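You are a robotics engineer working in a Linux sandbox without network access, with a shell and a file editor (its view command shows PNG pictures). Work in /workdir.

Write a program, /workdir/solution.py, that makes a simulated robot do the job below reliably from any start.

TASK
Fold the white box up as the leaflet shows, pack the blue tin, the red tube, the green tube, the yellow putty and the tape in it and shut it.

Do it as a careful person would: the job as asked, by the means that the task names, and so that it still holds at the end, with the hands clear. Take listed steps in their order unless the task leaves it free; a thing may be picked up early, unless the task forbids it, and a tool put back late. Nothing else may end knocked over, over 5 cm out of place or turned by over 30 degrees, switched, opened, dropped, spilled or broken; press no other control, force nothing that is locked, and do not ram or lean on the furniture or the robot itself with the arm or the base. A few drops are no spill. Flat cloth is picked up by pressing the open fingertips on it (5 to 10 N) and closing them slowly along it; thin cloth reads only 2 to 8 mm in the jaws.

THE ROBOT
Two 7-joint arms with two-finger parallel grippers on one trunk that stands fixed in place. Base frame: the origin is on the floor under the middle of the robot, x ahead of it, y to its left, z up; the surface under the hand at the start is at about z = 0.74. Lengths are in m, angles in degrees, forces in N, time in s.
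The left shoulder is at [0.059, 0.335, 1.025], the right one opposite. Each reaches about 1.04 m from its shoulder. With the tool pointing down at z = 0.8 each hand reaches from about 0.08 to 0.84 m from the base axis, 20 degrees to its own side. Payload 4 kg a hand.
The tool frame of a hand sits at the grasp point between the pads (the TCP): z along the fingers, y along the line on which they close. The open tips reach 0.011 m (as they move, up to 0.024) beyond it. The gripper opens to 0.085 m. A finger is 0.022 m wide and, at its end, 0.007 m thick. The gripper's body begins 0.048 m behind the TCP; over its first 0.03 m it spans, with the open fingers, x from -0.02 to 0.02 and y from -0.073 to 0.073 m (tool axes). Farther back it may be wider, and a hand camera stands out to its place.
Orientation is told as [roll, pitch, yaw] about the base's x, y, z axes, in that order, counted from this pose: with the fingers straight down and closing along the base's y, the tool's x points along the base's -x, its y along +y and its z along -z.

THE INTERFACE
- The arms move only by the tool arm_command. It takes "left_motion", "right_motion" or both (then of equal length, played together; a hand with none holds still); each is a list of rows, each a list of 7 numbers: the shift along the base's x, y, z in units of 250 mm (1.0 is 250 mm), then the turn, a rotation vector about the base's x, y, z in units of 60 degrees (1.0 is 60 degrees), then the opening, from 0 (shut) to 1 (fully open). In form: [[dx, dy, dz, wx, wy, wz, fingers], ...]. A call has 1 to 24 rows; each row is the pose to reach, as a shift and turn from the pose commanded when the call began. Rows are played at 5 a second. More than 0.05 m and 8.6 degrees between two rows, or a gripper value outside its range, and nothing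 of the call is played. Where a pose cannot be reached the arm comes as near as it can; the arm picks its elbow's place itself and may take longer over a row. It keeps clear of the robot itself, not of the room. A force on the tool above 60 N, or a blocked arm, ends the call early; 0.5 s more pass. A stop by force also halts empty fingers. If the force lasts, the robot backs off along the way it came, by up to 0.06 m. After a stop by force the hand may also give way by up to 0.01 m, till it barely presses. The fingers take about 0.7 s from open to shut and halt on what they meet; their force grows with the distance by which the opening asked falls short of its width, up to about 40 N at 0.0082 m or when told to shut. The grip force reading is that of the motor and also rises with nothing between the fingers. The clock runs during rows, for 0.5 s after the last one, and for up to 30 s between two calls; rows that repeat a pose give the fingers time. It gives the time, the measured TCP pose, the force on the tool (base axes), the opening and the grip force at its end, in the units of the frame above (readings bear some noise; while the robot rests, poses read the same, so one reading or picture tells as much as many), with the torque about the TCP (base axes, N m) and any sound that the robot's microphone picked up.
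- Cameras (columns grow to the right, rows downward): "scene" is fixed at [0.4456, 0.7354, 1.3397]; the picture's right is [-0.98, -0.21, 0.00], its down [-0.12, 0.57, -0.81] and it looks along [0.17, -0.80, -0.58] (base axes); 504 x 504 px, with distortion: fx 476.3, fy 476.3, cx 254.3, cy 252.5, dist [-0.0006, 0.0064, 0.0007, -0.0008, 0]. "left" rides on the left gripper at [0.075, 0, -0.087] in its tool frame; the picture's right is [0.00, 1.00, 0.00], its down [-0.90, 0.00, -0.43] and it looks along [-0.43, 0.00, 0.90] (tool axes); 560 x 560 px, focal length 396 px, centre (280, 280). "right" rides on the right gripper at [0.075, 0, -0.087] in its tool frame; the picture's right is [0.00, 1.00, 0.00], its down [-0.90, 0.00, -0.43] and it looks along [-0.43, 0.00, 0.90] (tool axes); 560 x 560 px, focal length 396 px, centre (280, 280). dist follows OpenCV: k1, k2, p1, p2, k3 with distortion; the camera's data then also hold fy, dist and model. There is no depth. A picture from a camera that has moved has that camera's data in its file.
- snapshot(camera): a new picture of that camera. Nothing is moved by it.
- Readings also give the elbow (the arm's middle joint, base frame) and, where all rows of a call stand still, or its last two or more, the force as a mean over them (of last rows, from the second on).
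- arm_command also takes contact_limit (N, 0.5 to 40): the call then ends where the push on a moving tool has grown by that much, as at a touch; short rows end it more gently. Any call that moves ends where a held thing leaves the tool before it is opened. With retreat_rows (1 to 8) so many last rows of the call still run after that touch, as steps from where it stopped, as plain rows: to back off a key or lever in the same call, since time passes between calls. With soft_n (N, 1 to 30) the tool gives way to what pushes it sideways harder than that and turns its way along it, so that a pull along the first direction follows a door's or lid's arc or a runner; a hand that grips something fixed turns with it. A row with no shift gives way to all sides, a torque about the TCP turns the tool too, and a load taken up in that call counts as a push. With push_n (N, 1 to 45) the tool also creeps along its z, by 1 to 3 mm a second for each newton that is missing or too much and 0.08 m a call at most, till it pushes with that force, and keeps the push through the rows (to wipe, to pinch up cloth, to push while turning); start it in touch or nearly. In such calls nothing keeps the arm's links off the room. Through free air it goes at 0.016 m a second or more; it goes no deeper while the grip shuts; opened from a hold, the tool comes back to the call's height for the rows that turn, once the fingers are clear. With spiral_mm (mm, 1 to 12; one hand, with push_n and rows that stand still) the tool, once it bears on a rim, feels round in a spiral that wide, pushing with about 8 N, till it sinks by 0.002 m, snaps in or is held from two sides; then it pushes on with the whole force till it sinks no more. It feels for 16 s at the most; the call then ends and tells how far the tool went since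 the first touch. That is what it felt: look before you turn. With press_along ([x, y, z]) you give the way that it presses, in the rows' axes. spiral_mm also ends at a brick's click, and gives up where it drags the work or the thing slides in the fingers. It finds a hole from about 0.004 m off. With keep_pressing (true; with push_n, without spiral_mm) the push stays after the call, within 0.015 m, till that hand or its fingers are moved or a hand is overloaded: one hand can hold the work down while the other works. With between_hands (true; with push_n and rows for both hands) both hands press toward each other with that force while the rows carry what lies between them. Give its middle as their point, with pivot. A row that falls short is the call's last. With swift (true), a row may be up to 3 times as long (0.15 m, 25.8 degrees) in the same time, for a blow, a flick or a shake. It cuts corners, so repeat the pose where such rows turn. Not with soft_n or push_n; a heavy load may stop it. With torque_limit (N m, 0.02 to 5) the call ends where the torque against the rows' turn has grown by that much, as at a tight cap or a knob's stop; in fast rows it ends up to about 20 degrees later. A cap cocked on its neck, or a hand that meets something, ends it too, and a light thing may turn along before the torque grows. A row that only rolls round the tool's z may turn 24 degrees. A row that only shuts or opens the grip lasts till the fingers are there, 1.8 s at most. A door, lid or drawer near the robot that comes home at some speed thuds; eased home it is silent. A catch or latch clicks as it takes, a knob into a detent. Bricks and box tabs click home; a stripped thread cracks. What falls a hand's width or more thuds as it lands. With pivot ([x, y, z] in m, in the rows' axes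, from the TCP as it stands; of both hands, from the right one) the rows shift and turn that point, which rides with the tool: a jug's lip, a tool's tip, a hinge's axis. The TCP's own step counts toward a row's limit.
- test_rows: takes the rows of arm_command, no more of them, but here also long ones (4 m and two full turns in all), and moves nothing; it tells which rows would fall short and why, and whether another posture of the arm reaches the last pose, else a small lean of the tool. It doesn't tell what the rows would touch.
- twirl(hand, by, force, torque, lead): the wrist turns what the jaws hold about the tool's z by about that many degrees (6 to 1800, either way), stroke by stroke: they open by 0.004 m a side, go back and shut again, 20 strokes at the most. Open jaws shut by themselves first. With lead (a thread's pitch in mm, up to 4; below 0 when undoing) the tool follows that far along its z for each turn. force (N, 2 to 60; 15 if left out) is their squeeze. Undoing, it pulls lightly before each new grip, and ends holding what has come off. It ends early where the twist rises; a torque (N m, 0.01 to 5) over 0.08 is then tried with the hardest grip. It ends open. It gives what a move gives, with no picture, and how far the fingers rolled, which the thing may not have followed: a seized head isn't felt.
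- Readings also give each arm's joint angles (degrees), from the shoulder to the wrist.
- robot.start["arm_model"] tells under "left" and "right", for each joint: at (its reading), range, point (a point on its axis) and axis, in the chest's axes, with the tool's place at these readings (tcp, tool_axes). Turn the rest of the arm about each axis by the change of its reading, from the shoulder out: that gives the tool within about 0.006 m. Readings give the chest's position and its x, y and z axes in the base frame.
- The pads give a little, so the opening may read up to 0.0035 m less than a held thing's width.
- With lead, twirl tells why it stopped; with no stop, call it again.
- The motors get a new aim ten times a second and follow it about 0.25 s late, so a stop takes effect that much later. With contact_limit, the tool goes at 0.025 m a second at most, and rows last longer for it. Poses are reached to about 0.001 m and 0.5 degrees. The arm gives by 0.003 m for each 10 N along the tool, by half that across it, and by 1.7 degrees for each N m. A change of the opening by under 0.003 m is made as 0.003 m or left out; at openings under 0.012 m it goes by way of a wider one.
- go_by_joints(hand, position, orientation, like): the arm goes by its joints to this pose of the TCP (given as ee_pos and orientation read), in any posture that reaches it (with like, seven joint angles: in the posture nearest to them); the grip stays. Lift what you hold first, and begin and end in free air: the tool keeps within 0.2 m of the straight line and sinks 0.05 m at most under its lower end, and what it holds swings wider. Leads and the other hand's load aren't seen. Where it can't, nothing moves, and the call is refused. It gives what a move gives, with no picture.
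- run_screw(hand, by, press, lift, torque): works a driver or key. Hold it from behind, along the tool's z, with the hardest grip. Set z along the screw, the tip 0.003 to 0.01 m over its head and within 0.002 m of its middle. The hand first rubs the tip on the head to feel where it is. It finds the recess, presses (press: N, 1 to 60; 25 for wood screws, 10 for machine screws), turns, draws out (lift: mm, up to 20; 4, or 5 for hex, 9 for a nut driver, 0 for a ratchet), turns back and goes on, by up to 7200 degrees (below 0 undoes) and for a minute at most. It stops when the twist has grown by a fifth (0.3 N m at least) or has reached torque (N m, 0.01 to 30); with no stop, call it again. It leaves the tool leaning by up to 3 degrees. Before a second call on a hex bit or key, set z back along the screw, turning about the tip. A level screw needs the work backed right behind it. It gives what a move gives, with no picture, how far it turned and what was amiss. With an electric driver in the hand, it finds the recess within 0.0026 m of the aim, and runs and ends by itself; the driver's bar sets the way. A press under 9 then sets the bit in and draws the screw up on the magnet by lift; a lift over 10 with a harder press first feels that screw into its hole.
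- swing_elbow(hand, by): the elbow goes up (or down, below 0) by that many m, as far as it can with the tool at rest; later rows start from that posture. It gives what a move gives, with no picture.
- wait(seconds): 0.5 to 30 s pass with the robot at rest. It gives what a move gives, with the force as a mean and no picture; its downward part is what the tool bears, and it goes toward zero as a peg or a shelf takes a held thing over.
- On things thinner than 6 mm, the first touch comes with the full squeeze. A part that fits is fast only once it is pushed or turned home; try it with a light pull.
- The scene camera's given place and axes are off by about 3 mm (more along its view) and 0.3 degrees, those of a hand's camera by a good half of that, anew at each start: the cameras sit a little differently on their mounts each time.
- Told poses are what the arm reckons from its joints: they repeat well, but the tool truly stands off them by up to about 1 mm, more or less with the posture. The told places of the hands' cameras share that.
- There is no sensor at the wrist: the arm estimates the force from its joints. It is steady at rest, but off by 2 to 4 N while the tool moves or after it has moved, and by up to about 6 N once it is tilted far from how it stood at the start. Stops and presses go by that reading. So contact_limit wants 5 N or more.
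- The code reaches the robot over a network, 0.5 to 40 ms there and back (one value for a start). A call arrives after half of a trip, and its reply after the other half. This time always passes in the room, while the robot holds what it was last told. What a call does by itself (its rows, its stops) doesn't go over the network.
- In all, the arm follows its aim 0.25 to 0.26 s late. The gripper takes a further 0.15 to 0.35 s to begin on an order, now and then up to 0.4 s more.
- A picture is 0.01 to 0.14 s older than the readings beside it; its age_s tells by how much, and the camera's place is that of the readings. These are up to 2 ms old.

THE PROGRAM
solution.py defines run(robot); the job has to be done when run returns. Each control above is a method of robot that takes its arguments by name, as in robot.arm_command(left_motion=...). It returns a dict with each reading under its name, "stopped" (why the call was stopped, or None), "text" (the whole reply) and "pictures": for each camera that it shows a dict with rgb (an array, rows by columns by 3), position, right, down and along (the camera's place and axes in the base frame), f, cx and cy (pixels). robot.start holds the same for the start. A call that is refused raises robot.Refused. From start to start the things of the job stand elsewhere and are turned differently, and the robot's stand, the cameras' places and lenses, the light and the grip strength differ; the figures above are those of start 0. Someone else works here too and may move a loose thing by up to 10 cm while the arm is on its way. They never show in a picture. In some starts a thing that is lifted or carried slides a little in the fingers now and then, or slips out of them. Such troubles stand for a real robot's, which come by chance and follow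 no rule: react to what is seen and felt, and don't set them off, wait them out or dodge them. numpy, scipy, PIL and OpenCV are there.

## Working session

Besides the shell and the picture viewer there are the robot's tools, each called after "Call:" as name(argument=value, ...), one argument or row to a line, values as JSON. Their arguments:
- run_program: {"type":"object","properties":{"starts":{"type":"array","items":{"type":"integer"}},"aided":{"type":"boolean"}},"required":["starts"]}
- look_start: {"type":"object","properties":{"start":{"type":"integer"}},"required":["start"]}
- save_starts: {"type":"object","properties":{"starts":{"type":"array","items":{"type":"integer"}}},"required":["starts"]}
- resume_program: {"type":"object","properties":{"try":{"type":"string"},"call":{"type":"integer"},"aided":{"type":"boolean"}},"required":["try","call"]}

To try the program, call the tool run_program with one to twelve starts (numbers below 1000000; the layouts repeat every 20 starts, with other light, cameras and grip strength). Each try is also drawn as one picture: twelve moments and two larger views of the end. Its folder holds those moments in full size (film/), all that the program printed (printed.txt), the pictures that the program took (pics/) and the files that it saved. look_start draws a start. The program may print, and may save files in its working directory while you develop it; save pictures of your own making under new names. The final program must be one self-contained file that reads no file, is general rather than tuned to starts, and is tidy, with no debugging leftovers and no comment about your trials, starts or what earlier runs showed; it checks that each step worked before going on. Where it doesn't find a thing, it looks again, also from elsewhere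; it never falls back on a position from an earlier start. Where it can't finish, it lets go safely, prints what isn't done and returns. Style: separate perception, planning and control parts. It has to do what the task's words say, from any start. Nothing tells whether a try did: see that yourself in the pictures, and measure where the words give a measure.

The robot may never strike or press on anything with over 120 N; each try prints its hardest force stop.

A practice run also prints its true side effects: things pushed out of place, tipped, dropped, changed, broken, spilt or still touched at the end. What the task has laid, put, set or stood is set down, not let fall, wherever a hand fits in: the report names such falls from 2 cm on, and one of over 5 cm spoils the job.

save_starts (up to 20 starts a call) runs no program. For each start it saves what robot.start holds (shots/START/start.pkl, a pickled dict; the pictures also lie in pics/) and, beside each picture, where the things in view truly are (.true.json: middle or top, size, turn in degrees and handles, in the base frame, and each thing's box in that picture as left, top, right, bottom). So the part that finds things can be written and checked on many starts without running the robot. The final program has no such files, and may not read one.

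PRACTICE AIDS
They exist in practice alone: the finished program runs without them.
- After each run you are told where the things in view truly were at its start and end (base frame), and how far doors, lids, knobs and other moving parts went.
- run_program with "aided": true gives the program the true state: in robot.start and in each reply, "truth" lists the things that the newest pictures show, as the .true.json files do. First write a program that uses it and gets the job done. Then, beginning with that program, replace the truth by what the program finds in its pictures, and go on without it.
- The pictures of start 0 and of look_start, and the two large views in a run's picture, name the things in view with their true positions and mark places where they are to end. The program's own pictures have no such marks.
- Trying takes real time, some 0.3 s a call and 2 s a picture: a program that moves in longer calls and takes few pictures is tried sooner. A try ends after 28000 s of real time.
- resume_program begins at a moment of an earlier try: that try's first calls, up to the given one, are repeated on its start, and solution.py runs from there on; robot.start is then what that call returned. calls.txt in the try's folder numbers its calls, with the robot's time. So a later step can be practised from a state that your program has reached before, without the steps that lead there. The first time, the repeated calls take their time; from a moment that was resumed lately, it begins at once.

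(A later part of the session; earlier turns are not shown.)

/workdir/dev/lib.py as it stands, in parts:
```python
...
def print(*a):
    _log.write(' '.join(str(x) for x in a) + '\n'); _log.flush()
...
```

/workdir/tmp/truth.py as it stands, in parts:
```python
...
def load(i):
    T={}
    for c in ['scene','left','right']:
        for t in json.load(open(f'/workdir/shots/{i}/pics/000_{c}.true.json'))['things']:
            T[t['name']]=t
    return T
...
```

View /workdir/tmp/m.png

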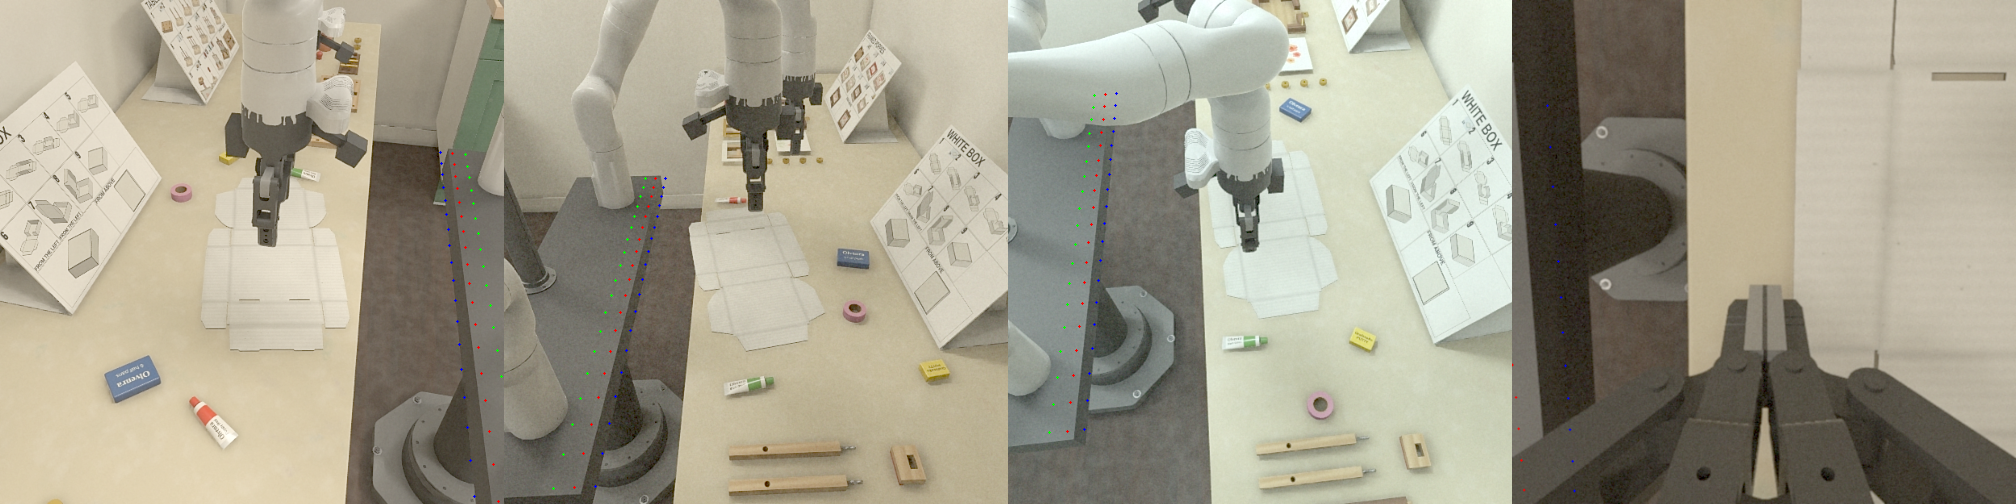

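```bash
cd /workdir && ls -la . dev tmp runs && cat dev/lib.py
```

```text
.:
total 44
drwxr-xr-x  8 agent agent 4096 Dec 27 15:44 .
drwxr-xr-x 22 root  root  4096 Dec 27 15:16 ..
drwxr-xr-x  2 agent agent 4096 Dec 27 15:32 dev
drwxr-xr-x  2 agent agent 4096 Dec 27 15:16 pics
drwxr-xr-x 14 agent agent 4096 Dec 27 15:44 runs
drwxr-xr-x 22 agent agent 4096 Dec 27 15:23 shots
-rw-r--r--  1 agent agent 6428 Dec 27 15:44 solution.py
drwxr-xr-x  3 agent agent 4096 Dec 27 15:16 start0
drwxr-xr-x  2 agent agent 4096 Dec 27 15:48 tmp

dev:
total 28
drwxr-xr-x 2 agent agent 4096 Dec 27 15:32 .
drwxr-xr-x 8 agent agent 4096 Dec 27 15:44 ..
-rw-r--r-- 1 agent agent  985 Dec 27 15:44 e1.py
-rw-r--r-- 1 agent agent 5443 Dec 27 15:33 lib.py
-rwxr-xr-x 1 agent agent  111 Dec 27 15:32 log.sh
-rw-r--r-- 1 agent agent  786 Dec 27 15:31 mont.py

runs:
total 56
drwxr-xr-x 14 agent agent 4096 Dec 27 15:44 .
drwxr-xr-x  8 agent agent 4096 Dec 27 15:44 ..
drwxr-xr-x  4 agent agent 4096 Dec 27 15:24 002_start9
drwxr-xr-x  4 agent agent 4096 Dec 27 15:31 003_start9
drwxr-xr-x  4 agent agent 4096 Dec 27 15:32 004_start9
drwxr-xr-x  4 agent agent 4096 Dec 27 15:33 005_start9
drwxr-xr-x  4 agent agent 4096 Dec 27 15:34 006_start9
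drwxr-xr-x  4 agent agent 4096 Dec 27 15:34 007_start9
drwxr-xr-x  4 agent agent 4096 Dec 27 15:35 008_start9
drwxr-xr-x  3 agent agent 4096 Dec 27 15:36 009_start9
drwxr-xr-x  4 agent agent 4096 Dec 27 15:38 010_start9
drwxr-xr-x  4 agent agent 4096 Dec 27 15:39 011_start9
drwxr-xr-x  4 agent agent 4096 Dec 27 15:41 012_start9
drwxr-xr-x  4 agent agent 4096 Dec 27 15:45 013_start9

tmp:
total 20380
drwxr-xr-x 2 agent agent    4096 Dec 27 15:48 .
drwxr-xr-x 8 agent agent    4096 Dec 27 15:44 ..
-rw-r--r-- 1 agent agent 1499640 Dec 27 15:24 blank.png
-rw-r--r-- 1 agent agent    1218 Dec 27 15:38 edge.py
-rw-r--r-- 1 agent agent 3108385 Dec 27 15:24 leaf.png
-rw-r--r-- 1 agent agent 1509396 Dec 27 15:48 m.png
-rw-r--r-- 1 agent agent     850 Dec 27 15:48 plat.py
-rw-r--r-- 1 agent agent 1735280 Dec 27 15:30 rect.png
-rw-r--r-- 1 agent agent    1441 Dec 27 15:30 rect.py
-rw-r--r-- 1 agent agent 3462029 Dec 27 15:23 scenes0.png
-rw-r--r-- 1 agent agent 3526104 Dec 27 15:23 scenes1.png
-rw-r--r-- 1 agent agent  273514 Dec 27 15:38 top0.png
-rw-r--r-- 1 agent agent  281992 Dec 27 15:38 top1.png
-rw-r--r-- 1 agent agent  317243 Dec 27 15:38 top10.png
-rw-r--r-- 1 agent agent  318049 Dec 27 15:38 top11.png
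-rw-r--r-- 1 agent agent  267479 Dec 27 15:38 top12.png
-rw-r--r-- 1 agent agent  388542 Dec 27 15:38 top13.png
-rw-r--r-- 1 agent agent  300706 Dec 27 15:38 top14.png
-rw-r--r-- 1 agent agent  266410 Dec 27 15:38 top15.png
-rw-r--r-- 1 agent agent  307287 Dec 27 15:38 top16.png
-rw-r--r-- 1 agent agent  268206 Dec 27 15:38 top17.png
-rw-r--r-- 1 agent agent  249261 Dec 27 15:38 top18.png
-rw-r--r-- 1 agent agent  343561 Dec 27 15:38 top19.png
-rw-r--r-- 1 agent agent  250983 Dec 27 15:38 top2.png
-rw-r--r-- 1 agent agent  299204 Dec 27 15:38 top3.png
-rw-r--r-- 1 agent agent  317132 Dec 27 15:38 top4.png
-rw-r--r-- 1 agent agent  315580 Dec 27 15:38 top5.png
-rw-r--r-- 1 agent agent  330685 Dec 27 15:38 top6.png
-rw-r--r-- 1 agent agent  308536 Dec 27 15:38 top7.png
-rw-r--r-- 1 agent agent  304740 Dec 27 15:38 top8.png
-rw-r--r-- 1 agent agent  238938 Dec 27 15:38 top9.png
-rw-r--r-- 1 agent agent    1316 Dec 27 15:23 truth.py
import numpy as np, cv2, time
from scipy.spatial.transform import Rotation as Rot
np.set_printoptions(precision=4, suppress=True, linewidth=200)
_log = open('log.txt', 'w')
def print(*a):
    _log.write(' '.join(str(x) for x in a) + '\n'); _log.flush()
R0 = np.diag([-1.0, 1.0, -1.0])
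HANDS = ('left', 'right')
def rpy(r, p, y): return Rot.from_euler('xyz', [r, p, y], degrees=True).as_matrix() @ R0
def rot(axis, deg):
    a = np.array(axis, float); return Rot.from_rotvec(a / np.linalg.norm(a) * deg, degrees=True).as_matrix()
def rz(d): return rot([0, 0, 1], d)
def unit(v): v = np.array(v, float); return v / np.linalg.norm(v)
def tool(z, x=None, y=None):
    z = unit(z)
    if x is not None:
        x = np.array(x, float); x = unit(x - z * (x @ z)); y = np.cross(z, x)
    else:
        y = np.array(y, float); y = unit(y - z * (y @ z)); x = np.cross(y, z)
    return np.column_stack([x, y, z])
class Bot:
    def __init__(s, robot):
        s.r = robot; s.last = robot.start
        s.p = {}; s.R = {}; s.g = {}
        for h in HANDS:
            s.sync(h); s.g[h] = float(np.clip(s.last[h + '_width'] / 0.085, 0, 1))
            if s.g[h] < 0.03: s.g[h] = 0.0
        s.truth = {}
        s.note(robot.start)
    def note(s, r):
        for t in r.get('truth', []) or []:
            s.truth[t['name']] = t
    def sync(s, h):
        s.p[h] = np.array(s.last[h + '_ee_pos']); s.R[h] = rpy(*s.last[h + '_orientation'])
    def meas(s, h): return np.array(s.last[h + '_ee_pos'])
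    def force(s, h): return np.array(s.last[h + '_contact_force'])
    def expand(s, h, wps, step, astep):
        p, R, g = s.p[h], s.R[h], s.g[h]; segs = []
        for w in wps:
            p1 = p if w[0] is None else np.array(w[0], float)
            R1 = R if len(w) < 2 or w[1] is None else w[1]
            g1 = g if len(w) < 3 or w[2] is None else w[2]
            v = Rot.from_matrix(R1 @ R.T).as_rotvec(degrees=True)
            n = int(max(1, np.ceil(np.linalg.norm(p1 - p) / step - 1e-6), np.ceil(np.linalg.norm(v) / astep - 1e-6)))
            segs.append((p, R, g, p1, v, g1, n)); p, R, g = p1, R1, g1
        return segs
    def go(s, step=0.04, astep=8.0, **kw):
        segs = {h: s.expand(h, kw.pop(h), step, astep) for h in HANDS if h in kw}
        poses = {h: [] for h in segs}
        for k in range(max(len(v) for v in segs.values())):
            n = max(v[k][6] for v in segs.values() if k < len(v))
            for h, v in segs.items():
                if k >= len(v): poses[h] += [poses[h][-1]] * n; continue
                p, R, g, p1, w, g1, _ = v[k]
                for i in range(1, n + 1):
                    poses[h].append((p + (p1 - p) * i / n, Rot.from_rotvec(w * i / n, degrees=True).as_matrix() @ R, g + (g1 - g) * i / n))
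        N = len(next(iter(poses.values()))); calls = int(np.ceil(N / 20)); per = int(np.ceil(N / calls))
        for a in range(0, N, per):
            args = {}
            for h in poses:
                args[h + '_motion'] = [[float(x) for x in (*((p - s.p[h]) / 0.25), *(Rot.from_matrix(R @ s.R[h].T).as_rotvec(degrees=True) / 60), g)] for p, R, g in poses[h][a:a + per]]
            s.last = s.r.arm_command(**args, **kw); s.note(s.last)
            for h in poses: s.p[h], s.R[h], s.g[h] = poses[h][a:a + per][-1]
            extra = [l for l in s.last['text'].split('\n') if not l.startswith(('clock', 'left_', 'right_', 'chest', 'left joints allow', 'right joints allow', 'truth'))]
            if extra: print('   !!', ' / '.join(extra).replace('; the commanded pose now lies on the row\'s line, as far along as the tool got', '').replace('the force on the tool changed by as much as was asked', 'touch')[:300])
            if 'out of reach' in s.last['text']:
                for h in poses: s.sync(h)
                return 'short'
            if s.last['stopped'] or 'push_n' in kw or 'soft_n' in kw:
                for h in (HANDS if s.last['stopped'] else poses): s.sync(h)
                if s.last['stopped']: return s.last['stopped']
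    def snap(s, cam):
        r = s.r.snapshot(camera=cam); s.note(r); return r['pictures'][cam]
    def tipB(s, h):
        return s.B.inv(s.meas(h) + rpy(*s.last[h + '_orientation'])[:, 2] * TIP)
    def show(s, tag='', hands=HANDS):
        f1 = lambda v: '[' + ' '.join('%.1f' % x for x in v) + ']'
        t = s.truth['white box']
        print(tag, ' '.join('%s %s F%s' % (h[0].upper(), f1(s.tipB(h)), f1(s.B.R.T @ s.force(h))) for h in hands),
              ' '.join('%s=%g' % (SHORT[n[10:]], t['now']) for n, t in sorted(s.truth.items()) if 'now' in t and abs(t['now']) > 0.4 and n.startswith('white box')),
              'box', f1(s.B.inv(t['centre'])), '%.0f/%g' % ((t['yaw'] - s.B.yaw + 180) % 360 - 180, t['tilt']))
SHORT = {'right side': 'RS', 'left side': 'LS', 'right front ear': 'RFE', 'left front ear': 'LFE', 'right back ear': 'RBE', 'left back ear': 'LBE', 'front wall': 'FW', 'wall top': 'WT', 'inner wall': 'IW', 'back wall': 'BW', 'lid': 'LID', 'lid flap': 'FLAP', 'left lid wing': 'LW', 'right lid wing': 'RW'}
class Box:
    def __init__(s, t):
        s.o = np.array([t['centre'][0], t['centre'][1], 0.74]); s.R = rz(t['yaw']); s.yaw = t['yaw']
    def P(s, x, y, z): return s.o + s.R @ np.array([x, y, z]) / 1000
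    def V(s, x, y, z): return s.R @ np.array([x, y, z], float)
    def inv(s, p): return s.R.T @ (np.array(p) - s.o) * 1000
TIP = 0.024
def tip(p, R, g=0.0): return (np.array(p) - R[:, 2] * TIP, R, g)
```

View /workdir/start0/pics/000_scene.png

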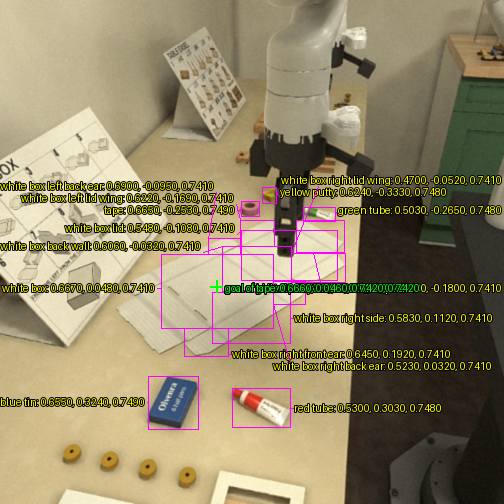

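View /workdir/tmp/leaf.png

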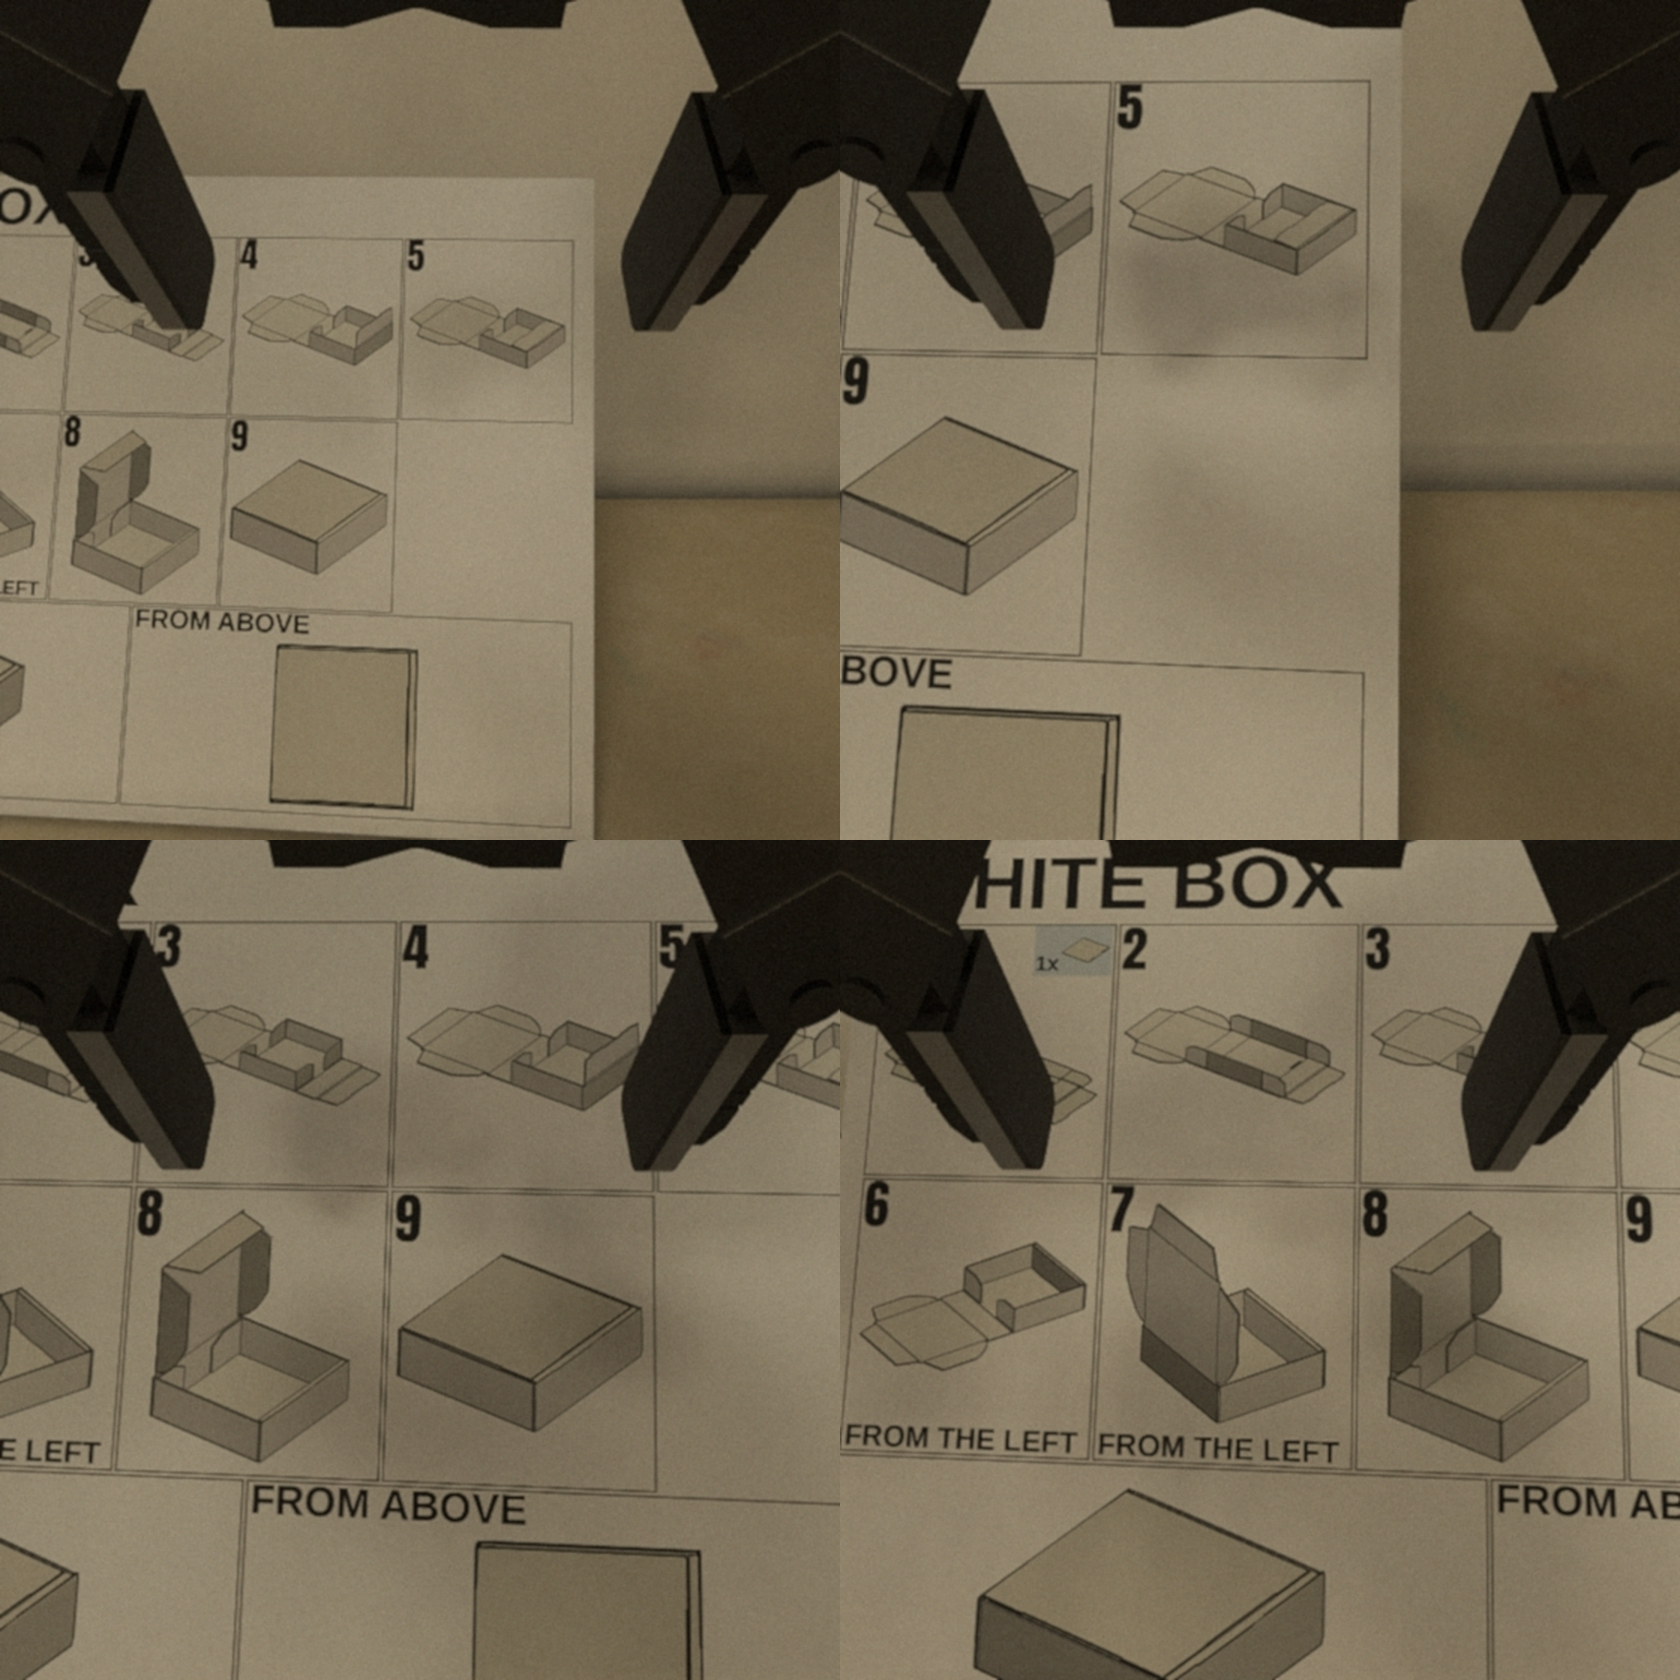

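View /workdir/tmp/blank.png

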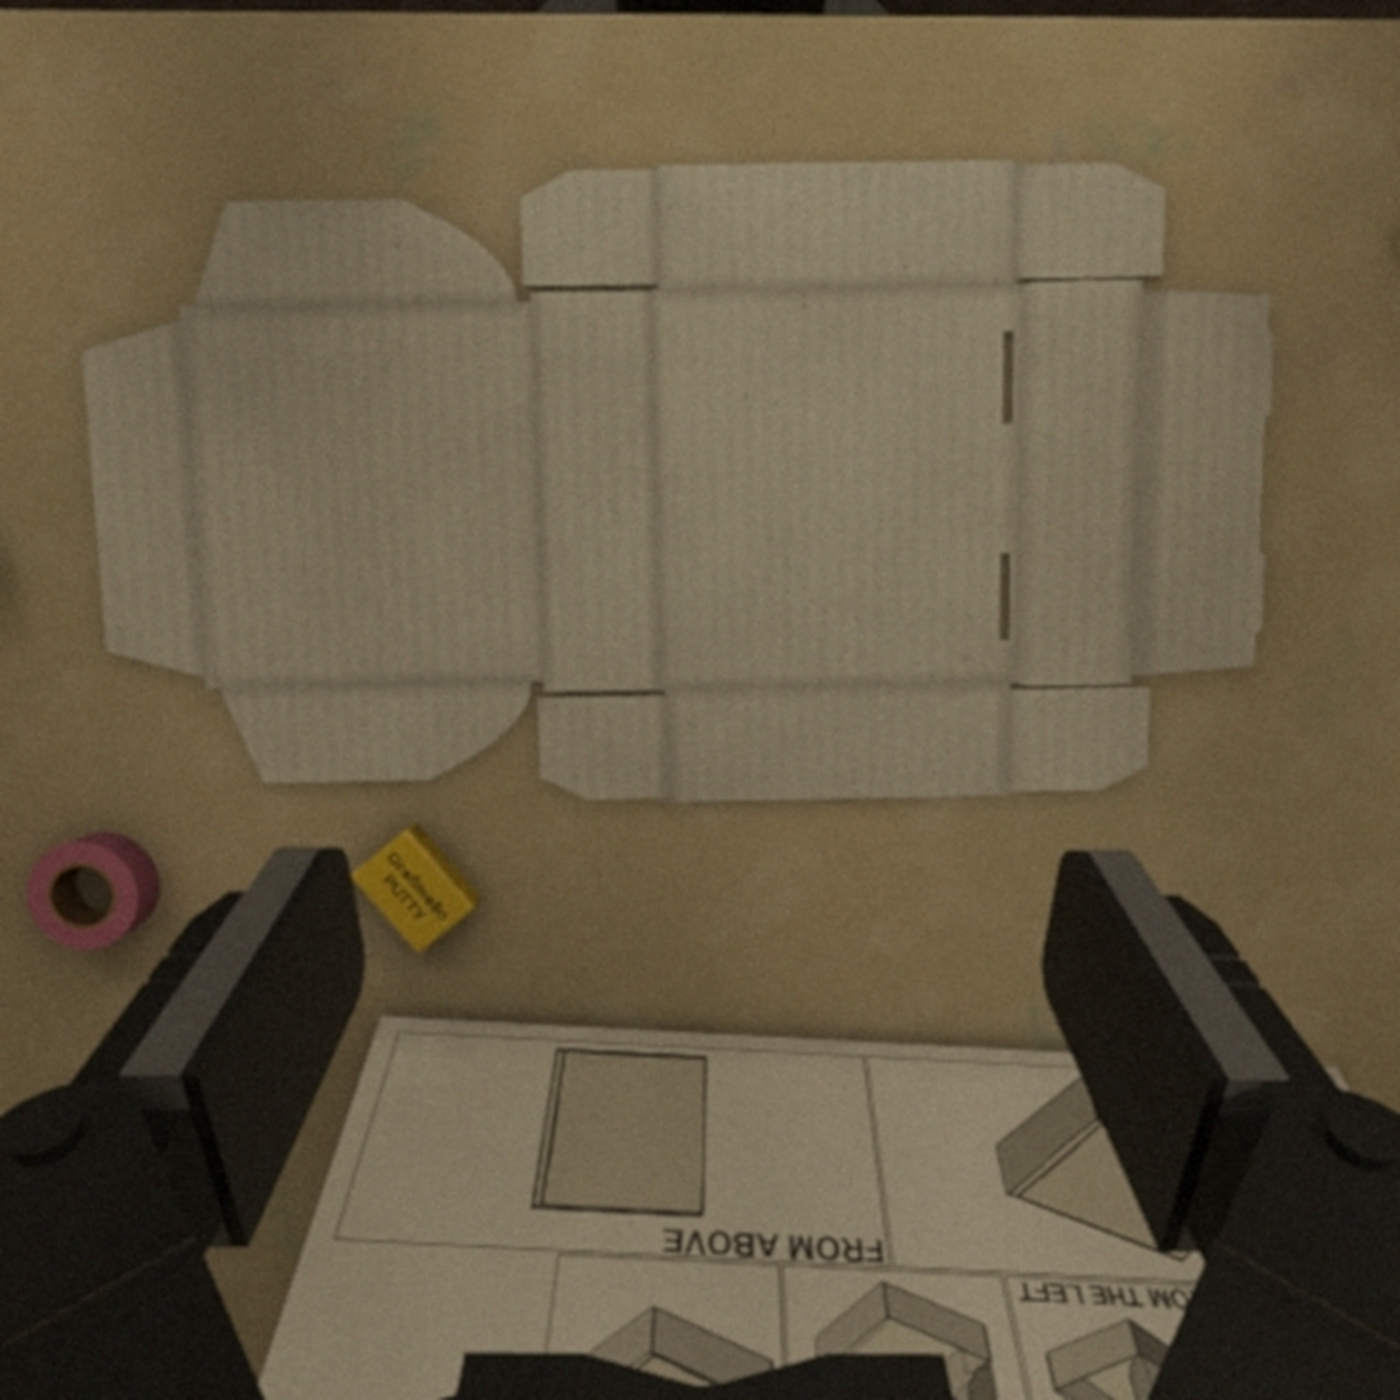

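```bash
cd /workdir && cat tmp/truth.py tmp/rect.py tmp/edge.py dev/mont.py dev/e1.py; ls shots/9 shots/9/pics; python3 - <<'E'
import pickle
s=pickle.load(open('shots/9/start.pkl','rb'))
print(s.keys())
print(s['arm_model'])
print(s['text'])
E
cat shots/9/pics/*scene*.true.json | head -c 6000
```

```text
import json, numpy as np, pickle
def load(i):
    T={}
    for c in ['scene','left','right']:
        for t in json.load(open(f'/workdir/shots/{i}/pics/000_{c}.true.json'))['things']:
            T[t['name']]=t
    return T
if __name__=='__main__':
    allp={}
    for i in range(20):
        T=load(i)
        d=pickle.load(open(f'/workdir/shots/{i}/start.pkl','rb'))
        b=T['white box']
        print(i,'box',b['centre'],b['size'],b['yaw'],'L',d['left_ee_pos'],'R',d['right_ee_pos'])
        print('    ',' | '.join(f"{n} {T[n]['centre'][:2]} {T[n]['yaw']}" for n in ['blue tin','red tube','green tube','yellow putty','tape'] if n in T), [n for n in T if not n.startswith('white box') and n not in ['blue tin','red tube','green tube','yellow putty','tape']])
        a=np.radians(b['yaw']); R=np.array([[np.cos(a),-np.sin(a),0],[np.sin(a),np.cos(a),0],[0,0,1]])
        for n,t in T.items():
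            if 'pivot' in t:
                c=np.array(b['centre'])
                allp.setdefault(n,[]).append(np.r_[R.T@(t['centre']-c),R.T@(t['pivot']-c),R.T@t['axis'],t['shut_open'], R.T@(t['handles'][0]-c) if 'handles' in t else [0,0,0]])
    np.set_printoptions(precision=4,suppress=True,linewidth=200)
    for n,v in allp.items():
        print(n,len(v)); print('   ',np.mean(v,0)); print('   ',np.std(v,0))
import json, numpy as np, cv2
def loadpic(path):
    d=json.load(open(path+'.json')); d['rgb']=cv2.cvtColor(cv2.imread(path+'.png'),cv2.COLOR_BGR2RGB); return d
def project(c,P):
    Q=P-np.array(c['position']); z=Q@np.array(c['along']); x=Q@np.array(c['right'])/z; y=Q@np.array(c['down'])/z
    if 'dist' in c:
        k1,k2,p1,p2,k3=c['dist']; r2=x*x+y*y; k=1+k1*r2+k2*r2*r2+k3*r2**3
        x,y=x*k+2*p1*x*y+p2*(r2+2*x*x), y*k+p1*(r2+2*y*y)+2*p2*x*y
    return np.stack([c['f']*x+c['cx'],c.get('fy',c['f'])*y+c['cy']],-1)
if __name__=='__main__':
    c=loadpic('runs/002_start9/pics/013_right')
    a=np.radians(-178.9); R=np.array([[np.cos(a),-np.sin(a),0],[np.sin(a),np.cos(a),0],[0,0,1]])
    s=3.5
    v,u=np.meshgrid(np.arange(-190,320,1/s),np.arange(-145,145,1/s))
    P=np.stack([u/1000,v/1000,0*u],-1)@R.T+[0.435,0.039,0.7415]
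    m=(project(c,P)-0.5).astype(np.float32)
    im=cv2.remap(c['rgb'],m[...,0],m[...,1],cv2.INTER_CUBIC)
    im=np.clip(im*1.6,0,255).astype(np.uint8)
    for y in range(-190,320,10):
        for x in range(-140,145,10):
            cv2.circle(im,(int((y+190)*s),int((x+145)*s)),2 if x%50==0 and y%50==0 else 1,(255,0,0) if x%50==0 or y%50==0 else (0,0,255),-1)
    for y in range(-150,320,50): cv2.putText(im,str(y),(int((y+190)*s)-10,14),0,0.5,(255,255,255))
    for x in range(-100,145,50): cv2.putText(im,str(x),(0,int((x+145)*s)+4),0,0.5,(255,255,255))
    cv2.imwrite('tmp/rect.png',im[...,::-1])
import sys; sys.path.insert(0,'tmp')
from rect import *
from truth import load
import pickle
def back(c,uv,z):
    d=np.array(c['along'])+np.outer((uv[:,0]-c['cx'])/c['f'],c['right'])+np.outer((uv[:,1]-c['cy'])/c['f'],c['down'])
    return np.array(c['position'])+d*((z-c['position'][2])/d[:,2])[:,None]
for i in range(20):
    d=pickle.load(open(f'shots/{i}/start.pkl','rb'))
    T=load(i); b=T['white box']
    ims=[]
    X,Y=np.meshgrid(np.arange(1.05,0.15,-0.002),np.arange(0.7,-0.6,-0.002),indexing='ij')
    P=np.stack([X,Y,0*X+0.74],-1)
    m=(project(d['pictures']['scene'],P)-.5).astype(np.float32)
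    im=cv2.remap(d['pictures']['scene']['rgb'],m[...,0],m[...,1],cv2.INTER_LINEAR)
    for x in np.arange(0.2,1.05,0.1): cv2.line(im,(0,int((1.05-x)/.002)),(8,int((1.05-x)/.002)),(255,0,0))
    cv2.line(im,(350,440),(350,450),(255,0,0))
    cv2.putText(im,str(i),(10,20),0,0.7,(255,255,0),2)
    cv2.imwrite(f'tmp/top{i}.png',im[...,::-1])
W=np.vstack([np.hstack([cv2.resize(cv2.imread(f'tmp/top{r*4+c}.png'),(490,339),interpolation=cv2.INTER_AREA) for c in range(4)]) for r in range(5)])
cv2.imwrite('tmp/m.png',W)
c=loadpic('runs/002_start9/pics/013_right'); print(back(c,np.array([[0,4.5],[560,8.]]),0.74))
import sys, glob
from PIL import Image, ImageDraw
run=sorted(glob.glob('/workdir/runs/*'))[-1] if sys.argv[1]=='last' else glob.glob('/workdir/runs/'+sys.argv[1]+'*')[0]
pat=sys.argv[2] if len(sys.argv)>2 else ''
fs=[f for f in sorted(glob.glob(run+'/pics/*.png')) if not f.split('/')[-1].startswith('000') and pat in f.split('/')[-1]]
if len(sys.argv)>3: fs=eval('fs['+sys.argv[3]+']')
n=len(fs); c=min(n,3 if n<=9 else 4); S=int(sys.argv[4]) if len(sys.argv)>4 else (500 if c<=3 else 400)
W=Image.new('RGB',(c*S,((n+c-1)//c)*S))
for i,f in enumerate(fs):
    im=Image.open(f).resize((S,S),Image.LANCZOS).point(lambda v:int(255*(v/255)**0.75)); ImageDraw.Draw(im).text((3,3),f.split('/')[-1],fill=(255,255,0)); W.paste(im,((i%c)*S,(i//c)*S))
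W.save('/workdir/tmp/m.png'); print(run,n)
def run(robot):
    b = Bot(robot); B = b.B = Box(b.truth['white box']); b.show()
    RL = b.R['left']
    b.go(left=[tip(B.P(-20, -50, 30), RL), tip(B.P(-60, -100, 30), RL), tip(B.P(-60, -100, 6), RL), tip(B.P(-60, -100, 0), RL)], step=0.01); b.show()
    ex, ey = B.V(1, 0, 0), B.V(0, 1, 0)
    R = rot(ex, 25) @ tool(B.V(0, 0, -1), x=B.V(1, 0, 0))
    def pose(a, r=38):
        C = B.P(81.2 + r * np.cos(np.radians(a)) + 1 * np.sin(np.radians(a)), 30, 0.8 + r * np.sin(np.radians(a)) - np.cos(np.radians(a)))
        return tip(C + R[:, 0] * 0.011 + [0, 0, 0.002], R)
    def cyc(a, wait=0):
        b.go(right=[pose(x) for x in np.linspace(60, a, 12)] + [pose(a)]); b.show('to %d' % a, ['right'])
        if wait: b.last = robot.wait(seconds=wait)
        b.go(right=[pose(x) for x in np.linspace(a, 55, 12)]); b.show('  free', ['right'])
    cyc(125); cyc(125); cyc(125, 30); cyc(125)
    for a in (145, 155, 165, 172, 178): cyc(a)
    b.snap('scene'); b.snap('right'); b.show()
shots/9:
pics
start.pkl

shots/9/pics:
000_left.json
000_left.png
000_left.true.json
000_right.json
000_right.png
000_right.true.json
000_scene.json
000_scene.png
000_scene.true.json
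dict_keys(['stopped', 'text', 'clock', 'left_ee_pos', 'left_orientation', 'left_contact_force', 'left_torque', 'left_width', 'left_grasp_force', 'left_joint angles', 'left_elbow', 'right_ee_pos', 'right_orientation', 'right_contact_force', 'right_torque', 'right_width', 'right_grasp_force', 'right_joint angles', 'right_elbow', 'chest position', 'chest axes', 'pictures', 'arm_model'])
{'left': {'at': [-3.69, 22.92, -28.21, 79.53, 10.81, 80.14, 155.67], 'range': [[-175.0, 175.0], [-126.0, 126.0], [-175.0, 175.0], [2.0, 145.0], [-175.0, 175.0], [-117.0, 117.0], [-175.0, 175.0]], 'point': [[0.06, 0.33, -0.1284], [0.0597, 0.3354, 0.0], [0.141, 0.347, 0.1938], [0.2203, 0.3465, 0.3887], [0.4049, 0.2557, 0.3545], [0.4999, 0.2123, 0.3365], [0.5, 0.2122, 0.169]], 'axis': [[0.0, 0.0, -1.0], [-0.0644, 0.9979, 0.0], [0.3886, 0.0251, 0.9211], [0.3777, 0.9074, -0.1841], [0.8971, -0.4079, -0.17], [0.414, 0.9103, 0.0007], [0.0014, 0.0001, -1.0]], 'slides': [False, False, False, False, False, False, False], 'tcp': [0.5002, 0.2122, 0.027], 'tool_axes': [[-1.0, 0.0023, -0.0014], [0.0023, 1.0, 0.0001], [0.0014, 0.0001, -1.0]]}, 'right': {'at': [-12.88, 31.71, -51.15, 79.72, 24.57, 80.08, 141.82], 'range': [[-175.0, 175.0], [-126.0, 126.0], [-175.0, 175.0], [2.0, 145.0], [-175.0, 175.0], [-117.0, 117.0], [-175.0, 175.0]], 'point': [[0.06, -0.33, -0.1284], [0.0588, -0.3352, 0.0], [0.1652, -0.3661, 0.179], [0.2698, -0.3859, 0.3605], [0.4279, -0.2542, 0.3272], [0.5098, -0.1895, 0.3089], [0.5097, -0.1894, 0.1414]], 'axis': [[0.0, 0.0, 1.0], [0.223, 0.9748, 0.0], [-0.5124, 0.1172, -0.8507], [-0.506, 0.7592, 0.4094], [-0.7741, -0.609, 0.1726], [-0.6183, 0.7859, -0.0001], [0.0002, 0.0003, 1.0]], 'slides': [False, False, False, False, False, False, False], 'tcp': [0.5096, -0.1894, -0.0006], 'tool_axes':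 [[-1.0, -0.0002, 0.0002], [-0.0002, 1.0, -0.0003], [-0.0002, -0.0003, -1.0]]}}
clock: 0.0
left_ee_pos: [0.5002, 0.212, 1.052]
left_orientation: [0.0, -0.1, -0.1]
left_contact_force: [0.0, 0.0, 0.0]
left_torque: [0.0, 0.0, 0.0]
left_width: 0.0853
left_grasp_force: 0.1
left_joint angles: [-3.7, 22.9, -28.2, 79.5, 10.8, 80.1, 155.7]
left_elbow: [0.2201, 0.346, 1.414]
right_ee_pos: [0.5095, -0.1894, 1.0242]
right_orientation: [0.0, 0.0, 0.0]
right_contact_force: [0.0, 0.0, 0.0]
right_torque: [0.0, 0.0, 0.0]
right_width: 0.0853
right_grasp_force: 0.0
right_joint angles: [-12.9, 31.7, -51.2, 79.7, 24.6, 80.1, 141.8]
right_elbow: [0.2699, -0.3861, 1.385]
chest position: [-0.0, 0.0002, 1.0248]
chest axes: [[1.0, 0.0, 0.0], [0.0, 1.0, 0.0], [0.0, 0.0, 1.0]]
{"time_s": 0.0, "things": [{"name": "white box", "centre": [0.435, 0.039, 0.741], "size": [0.162, 0.151, 0.002], "yaw": -179.0, "tilt": 0, "foot_top_z": [0.74, 0.742], "box": [200, 264, 308, 328]}, {"name": "blue tin", "centre": [0.528, 0.34, 0.749], "size": [0.074, 0.05, 0.018], "yaw": 142.0, "tilt": 0, "foot_top_z": [0.74, 0.758], "box": [112, 391, 172, 450]}, {"name": "white box inside", "top": [0.435, 0.037, 0.742], "size": [0.136, 0.116], "yaw": -179.0}, {"name": "red tube", "centre": [0.368, 0.287, 0.748], "size": [0.088, 0.028, 0.02], "yaw": 13.0, "tilt": 10, "foot_top_z": [0.733, 0.763], "box": [235, 401, 300, 420]}, {"name": "green tube", "centre": [0.438, -0.324, 0.748], "size": [0.088, 0.028, 0.02], "yaw": 13.0, "tilt": 10, "foot_top_z": [0.733, 0.763], "box": [270, 190, 308, 199]}, {"name": "yellow putty", "centre": [0.602, -0.139, 0.748], "size": [0.044, 0.032, 0.017], "yaw": 39.0, "tilt": 0, "foot_top_z": [0.74, 0.757], "box": [184, 219, 209, 237]}, {"name": "tape", "centre": [0.603, -0.275, 0.749], "size": [0.046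, 0.046, 0.018], "yaw": 103.0, "tilt": 0, "foot_top_z": [0.74, 0.758], "box": [204, 189, 224, 205]}, {"name": "white box left lid wing", "centre": [0.535, -0.158, 0.741], "handles": [[0.549, -0.169, 0.741]], "moves": "turns", "axis": [0.02, -1.0, 0.0], "pivot": [0.516, -0.156, 0.741], "now": 0.0, "shut_open": [90.0, 0.0], "box": [217, 215, 245, 249]}, {"name": "white box lid", "centre": [0.439, -0.157, 0.741], "moves": "turns", "axis": [-1.0, -0.02, 0.0], "pivot": [0.438, -0.086, 0.741], "now": 0.0, "shut_open": [90.0, 0.0], "box": [231, 214, 316, 259]}, {"name": "white box lid flap", "centre": [0.441, -0.248, 0.741], "handles": [[0.441, -0.261, 0.741]], "moves": "turns", "axis": [-1.0, -0.02, 0.0], "pivot": [0.44, -0.228, 0.741], "now": 0.0, "shut_open": [90.0, 0.0], "box": [248, 206, 314, 221]}, {"name": "white box left back ear", "centre": [0.542, -0.059, 0.741], "handles": [[0.533, -0.079, 0.741]], "moves": "turns", "axis": [-1.0, -0.02, 0.0], "pivot": [0.543, -0.032, 0.741], "now": 0.0, "shut_open": [90.0, 0.0], "box": [199, 247, 228, 265]}, {"name": "white box inner wall", "centre": [0.432, 0.192, 0.741], "handles": [[0.432, 0.208, 0.741]], "moves": "turns", "axis": [1.0, 0.02, 0.0], "pivot": [0.433, 0.168, 0.741], "now": -0.0, "shut_open": [90.0, 0.0], "box": [186, 338, 291, 375]}, {"name": "white box back wall", "centre": [0.437, -0.061, 0.741], "moves": "turns", "axis": [-1.0, -0.02, 0.0], "pivot": [0.437, -0.037, 0.741], "now": -0.0, "shut_open": [90.0, 0.0], "box": [223, 249, 311, 273]}, {"name": "white box left front ear", "centre": [0.539, 0.142, 0.741], "handles": [[0.528, 0.165, 0.741]], "moves": "turns", "axis": [1.0, 0.02, 0.0], "pivot": [0.54, 0.113, 0.741], "now": -0.0, "shut_open": [90.0, 0.0], "box": [167, 311, 200, 340]}, {"name": "white box wall top",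 "centre": [0.433, 0.166, 0.741], "moves": "turns", "axis": [1.0, 0.02, 0.0], "pivot": [0.433, 0.163, 0.741], "now": -0.0, "shut_open": [90.0, 0.0], "box": [193, 336, 292, 352]}, {"name": "white box front wall", "centre": [0.433, 0.139, 0.741], "moves": "turns", "axis": [1.0, 0.02, 0.0], "pivot": [0.434, 0.114, 0.741], "now": -0.0, "shut_open": [90.0, 0.0], "box": [192, 315, 298, 351]}]}
```

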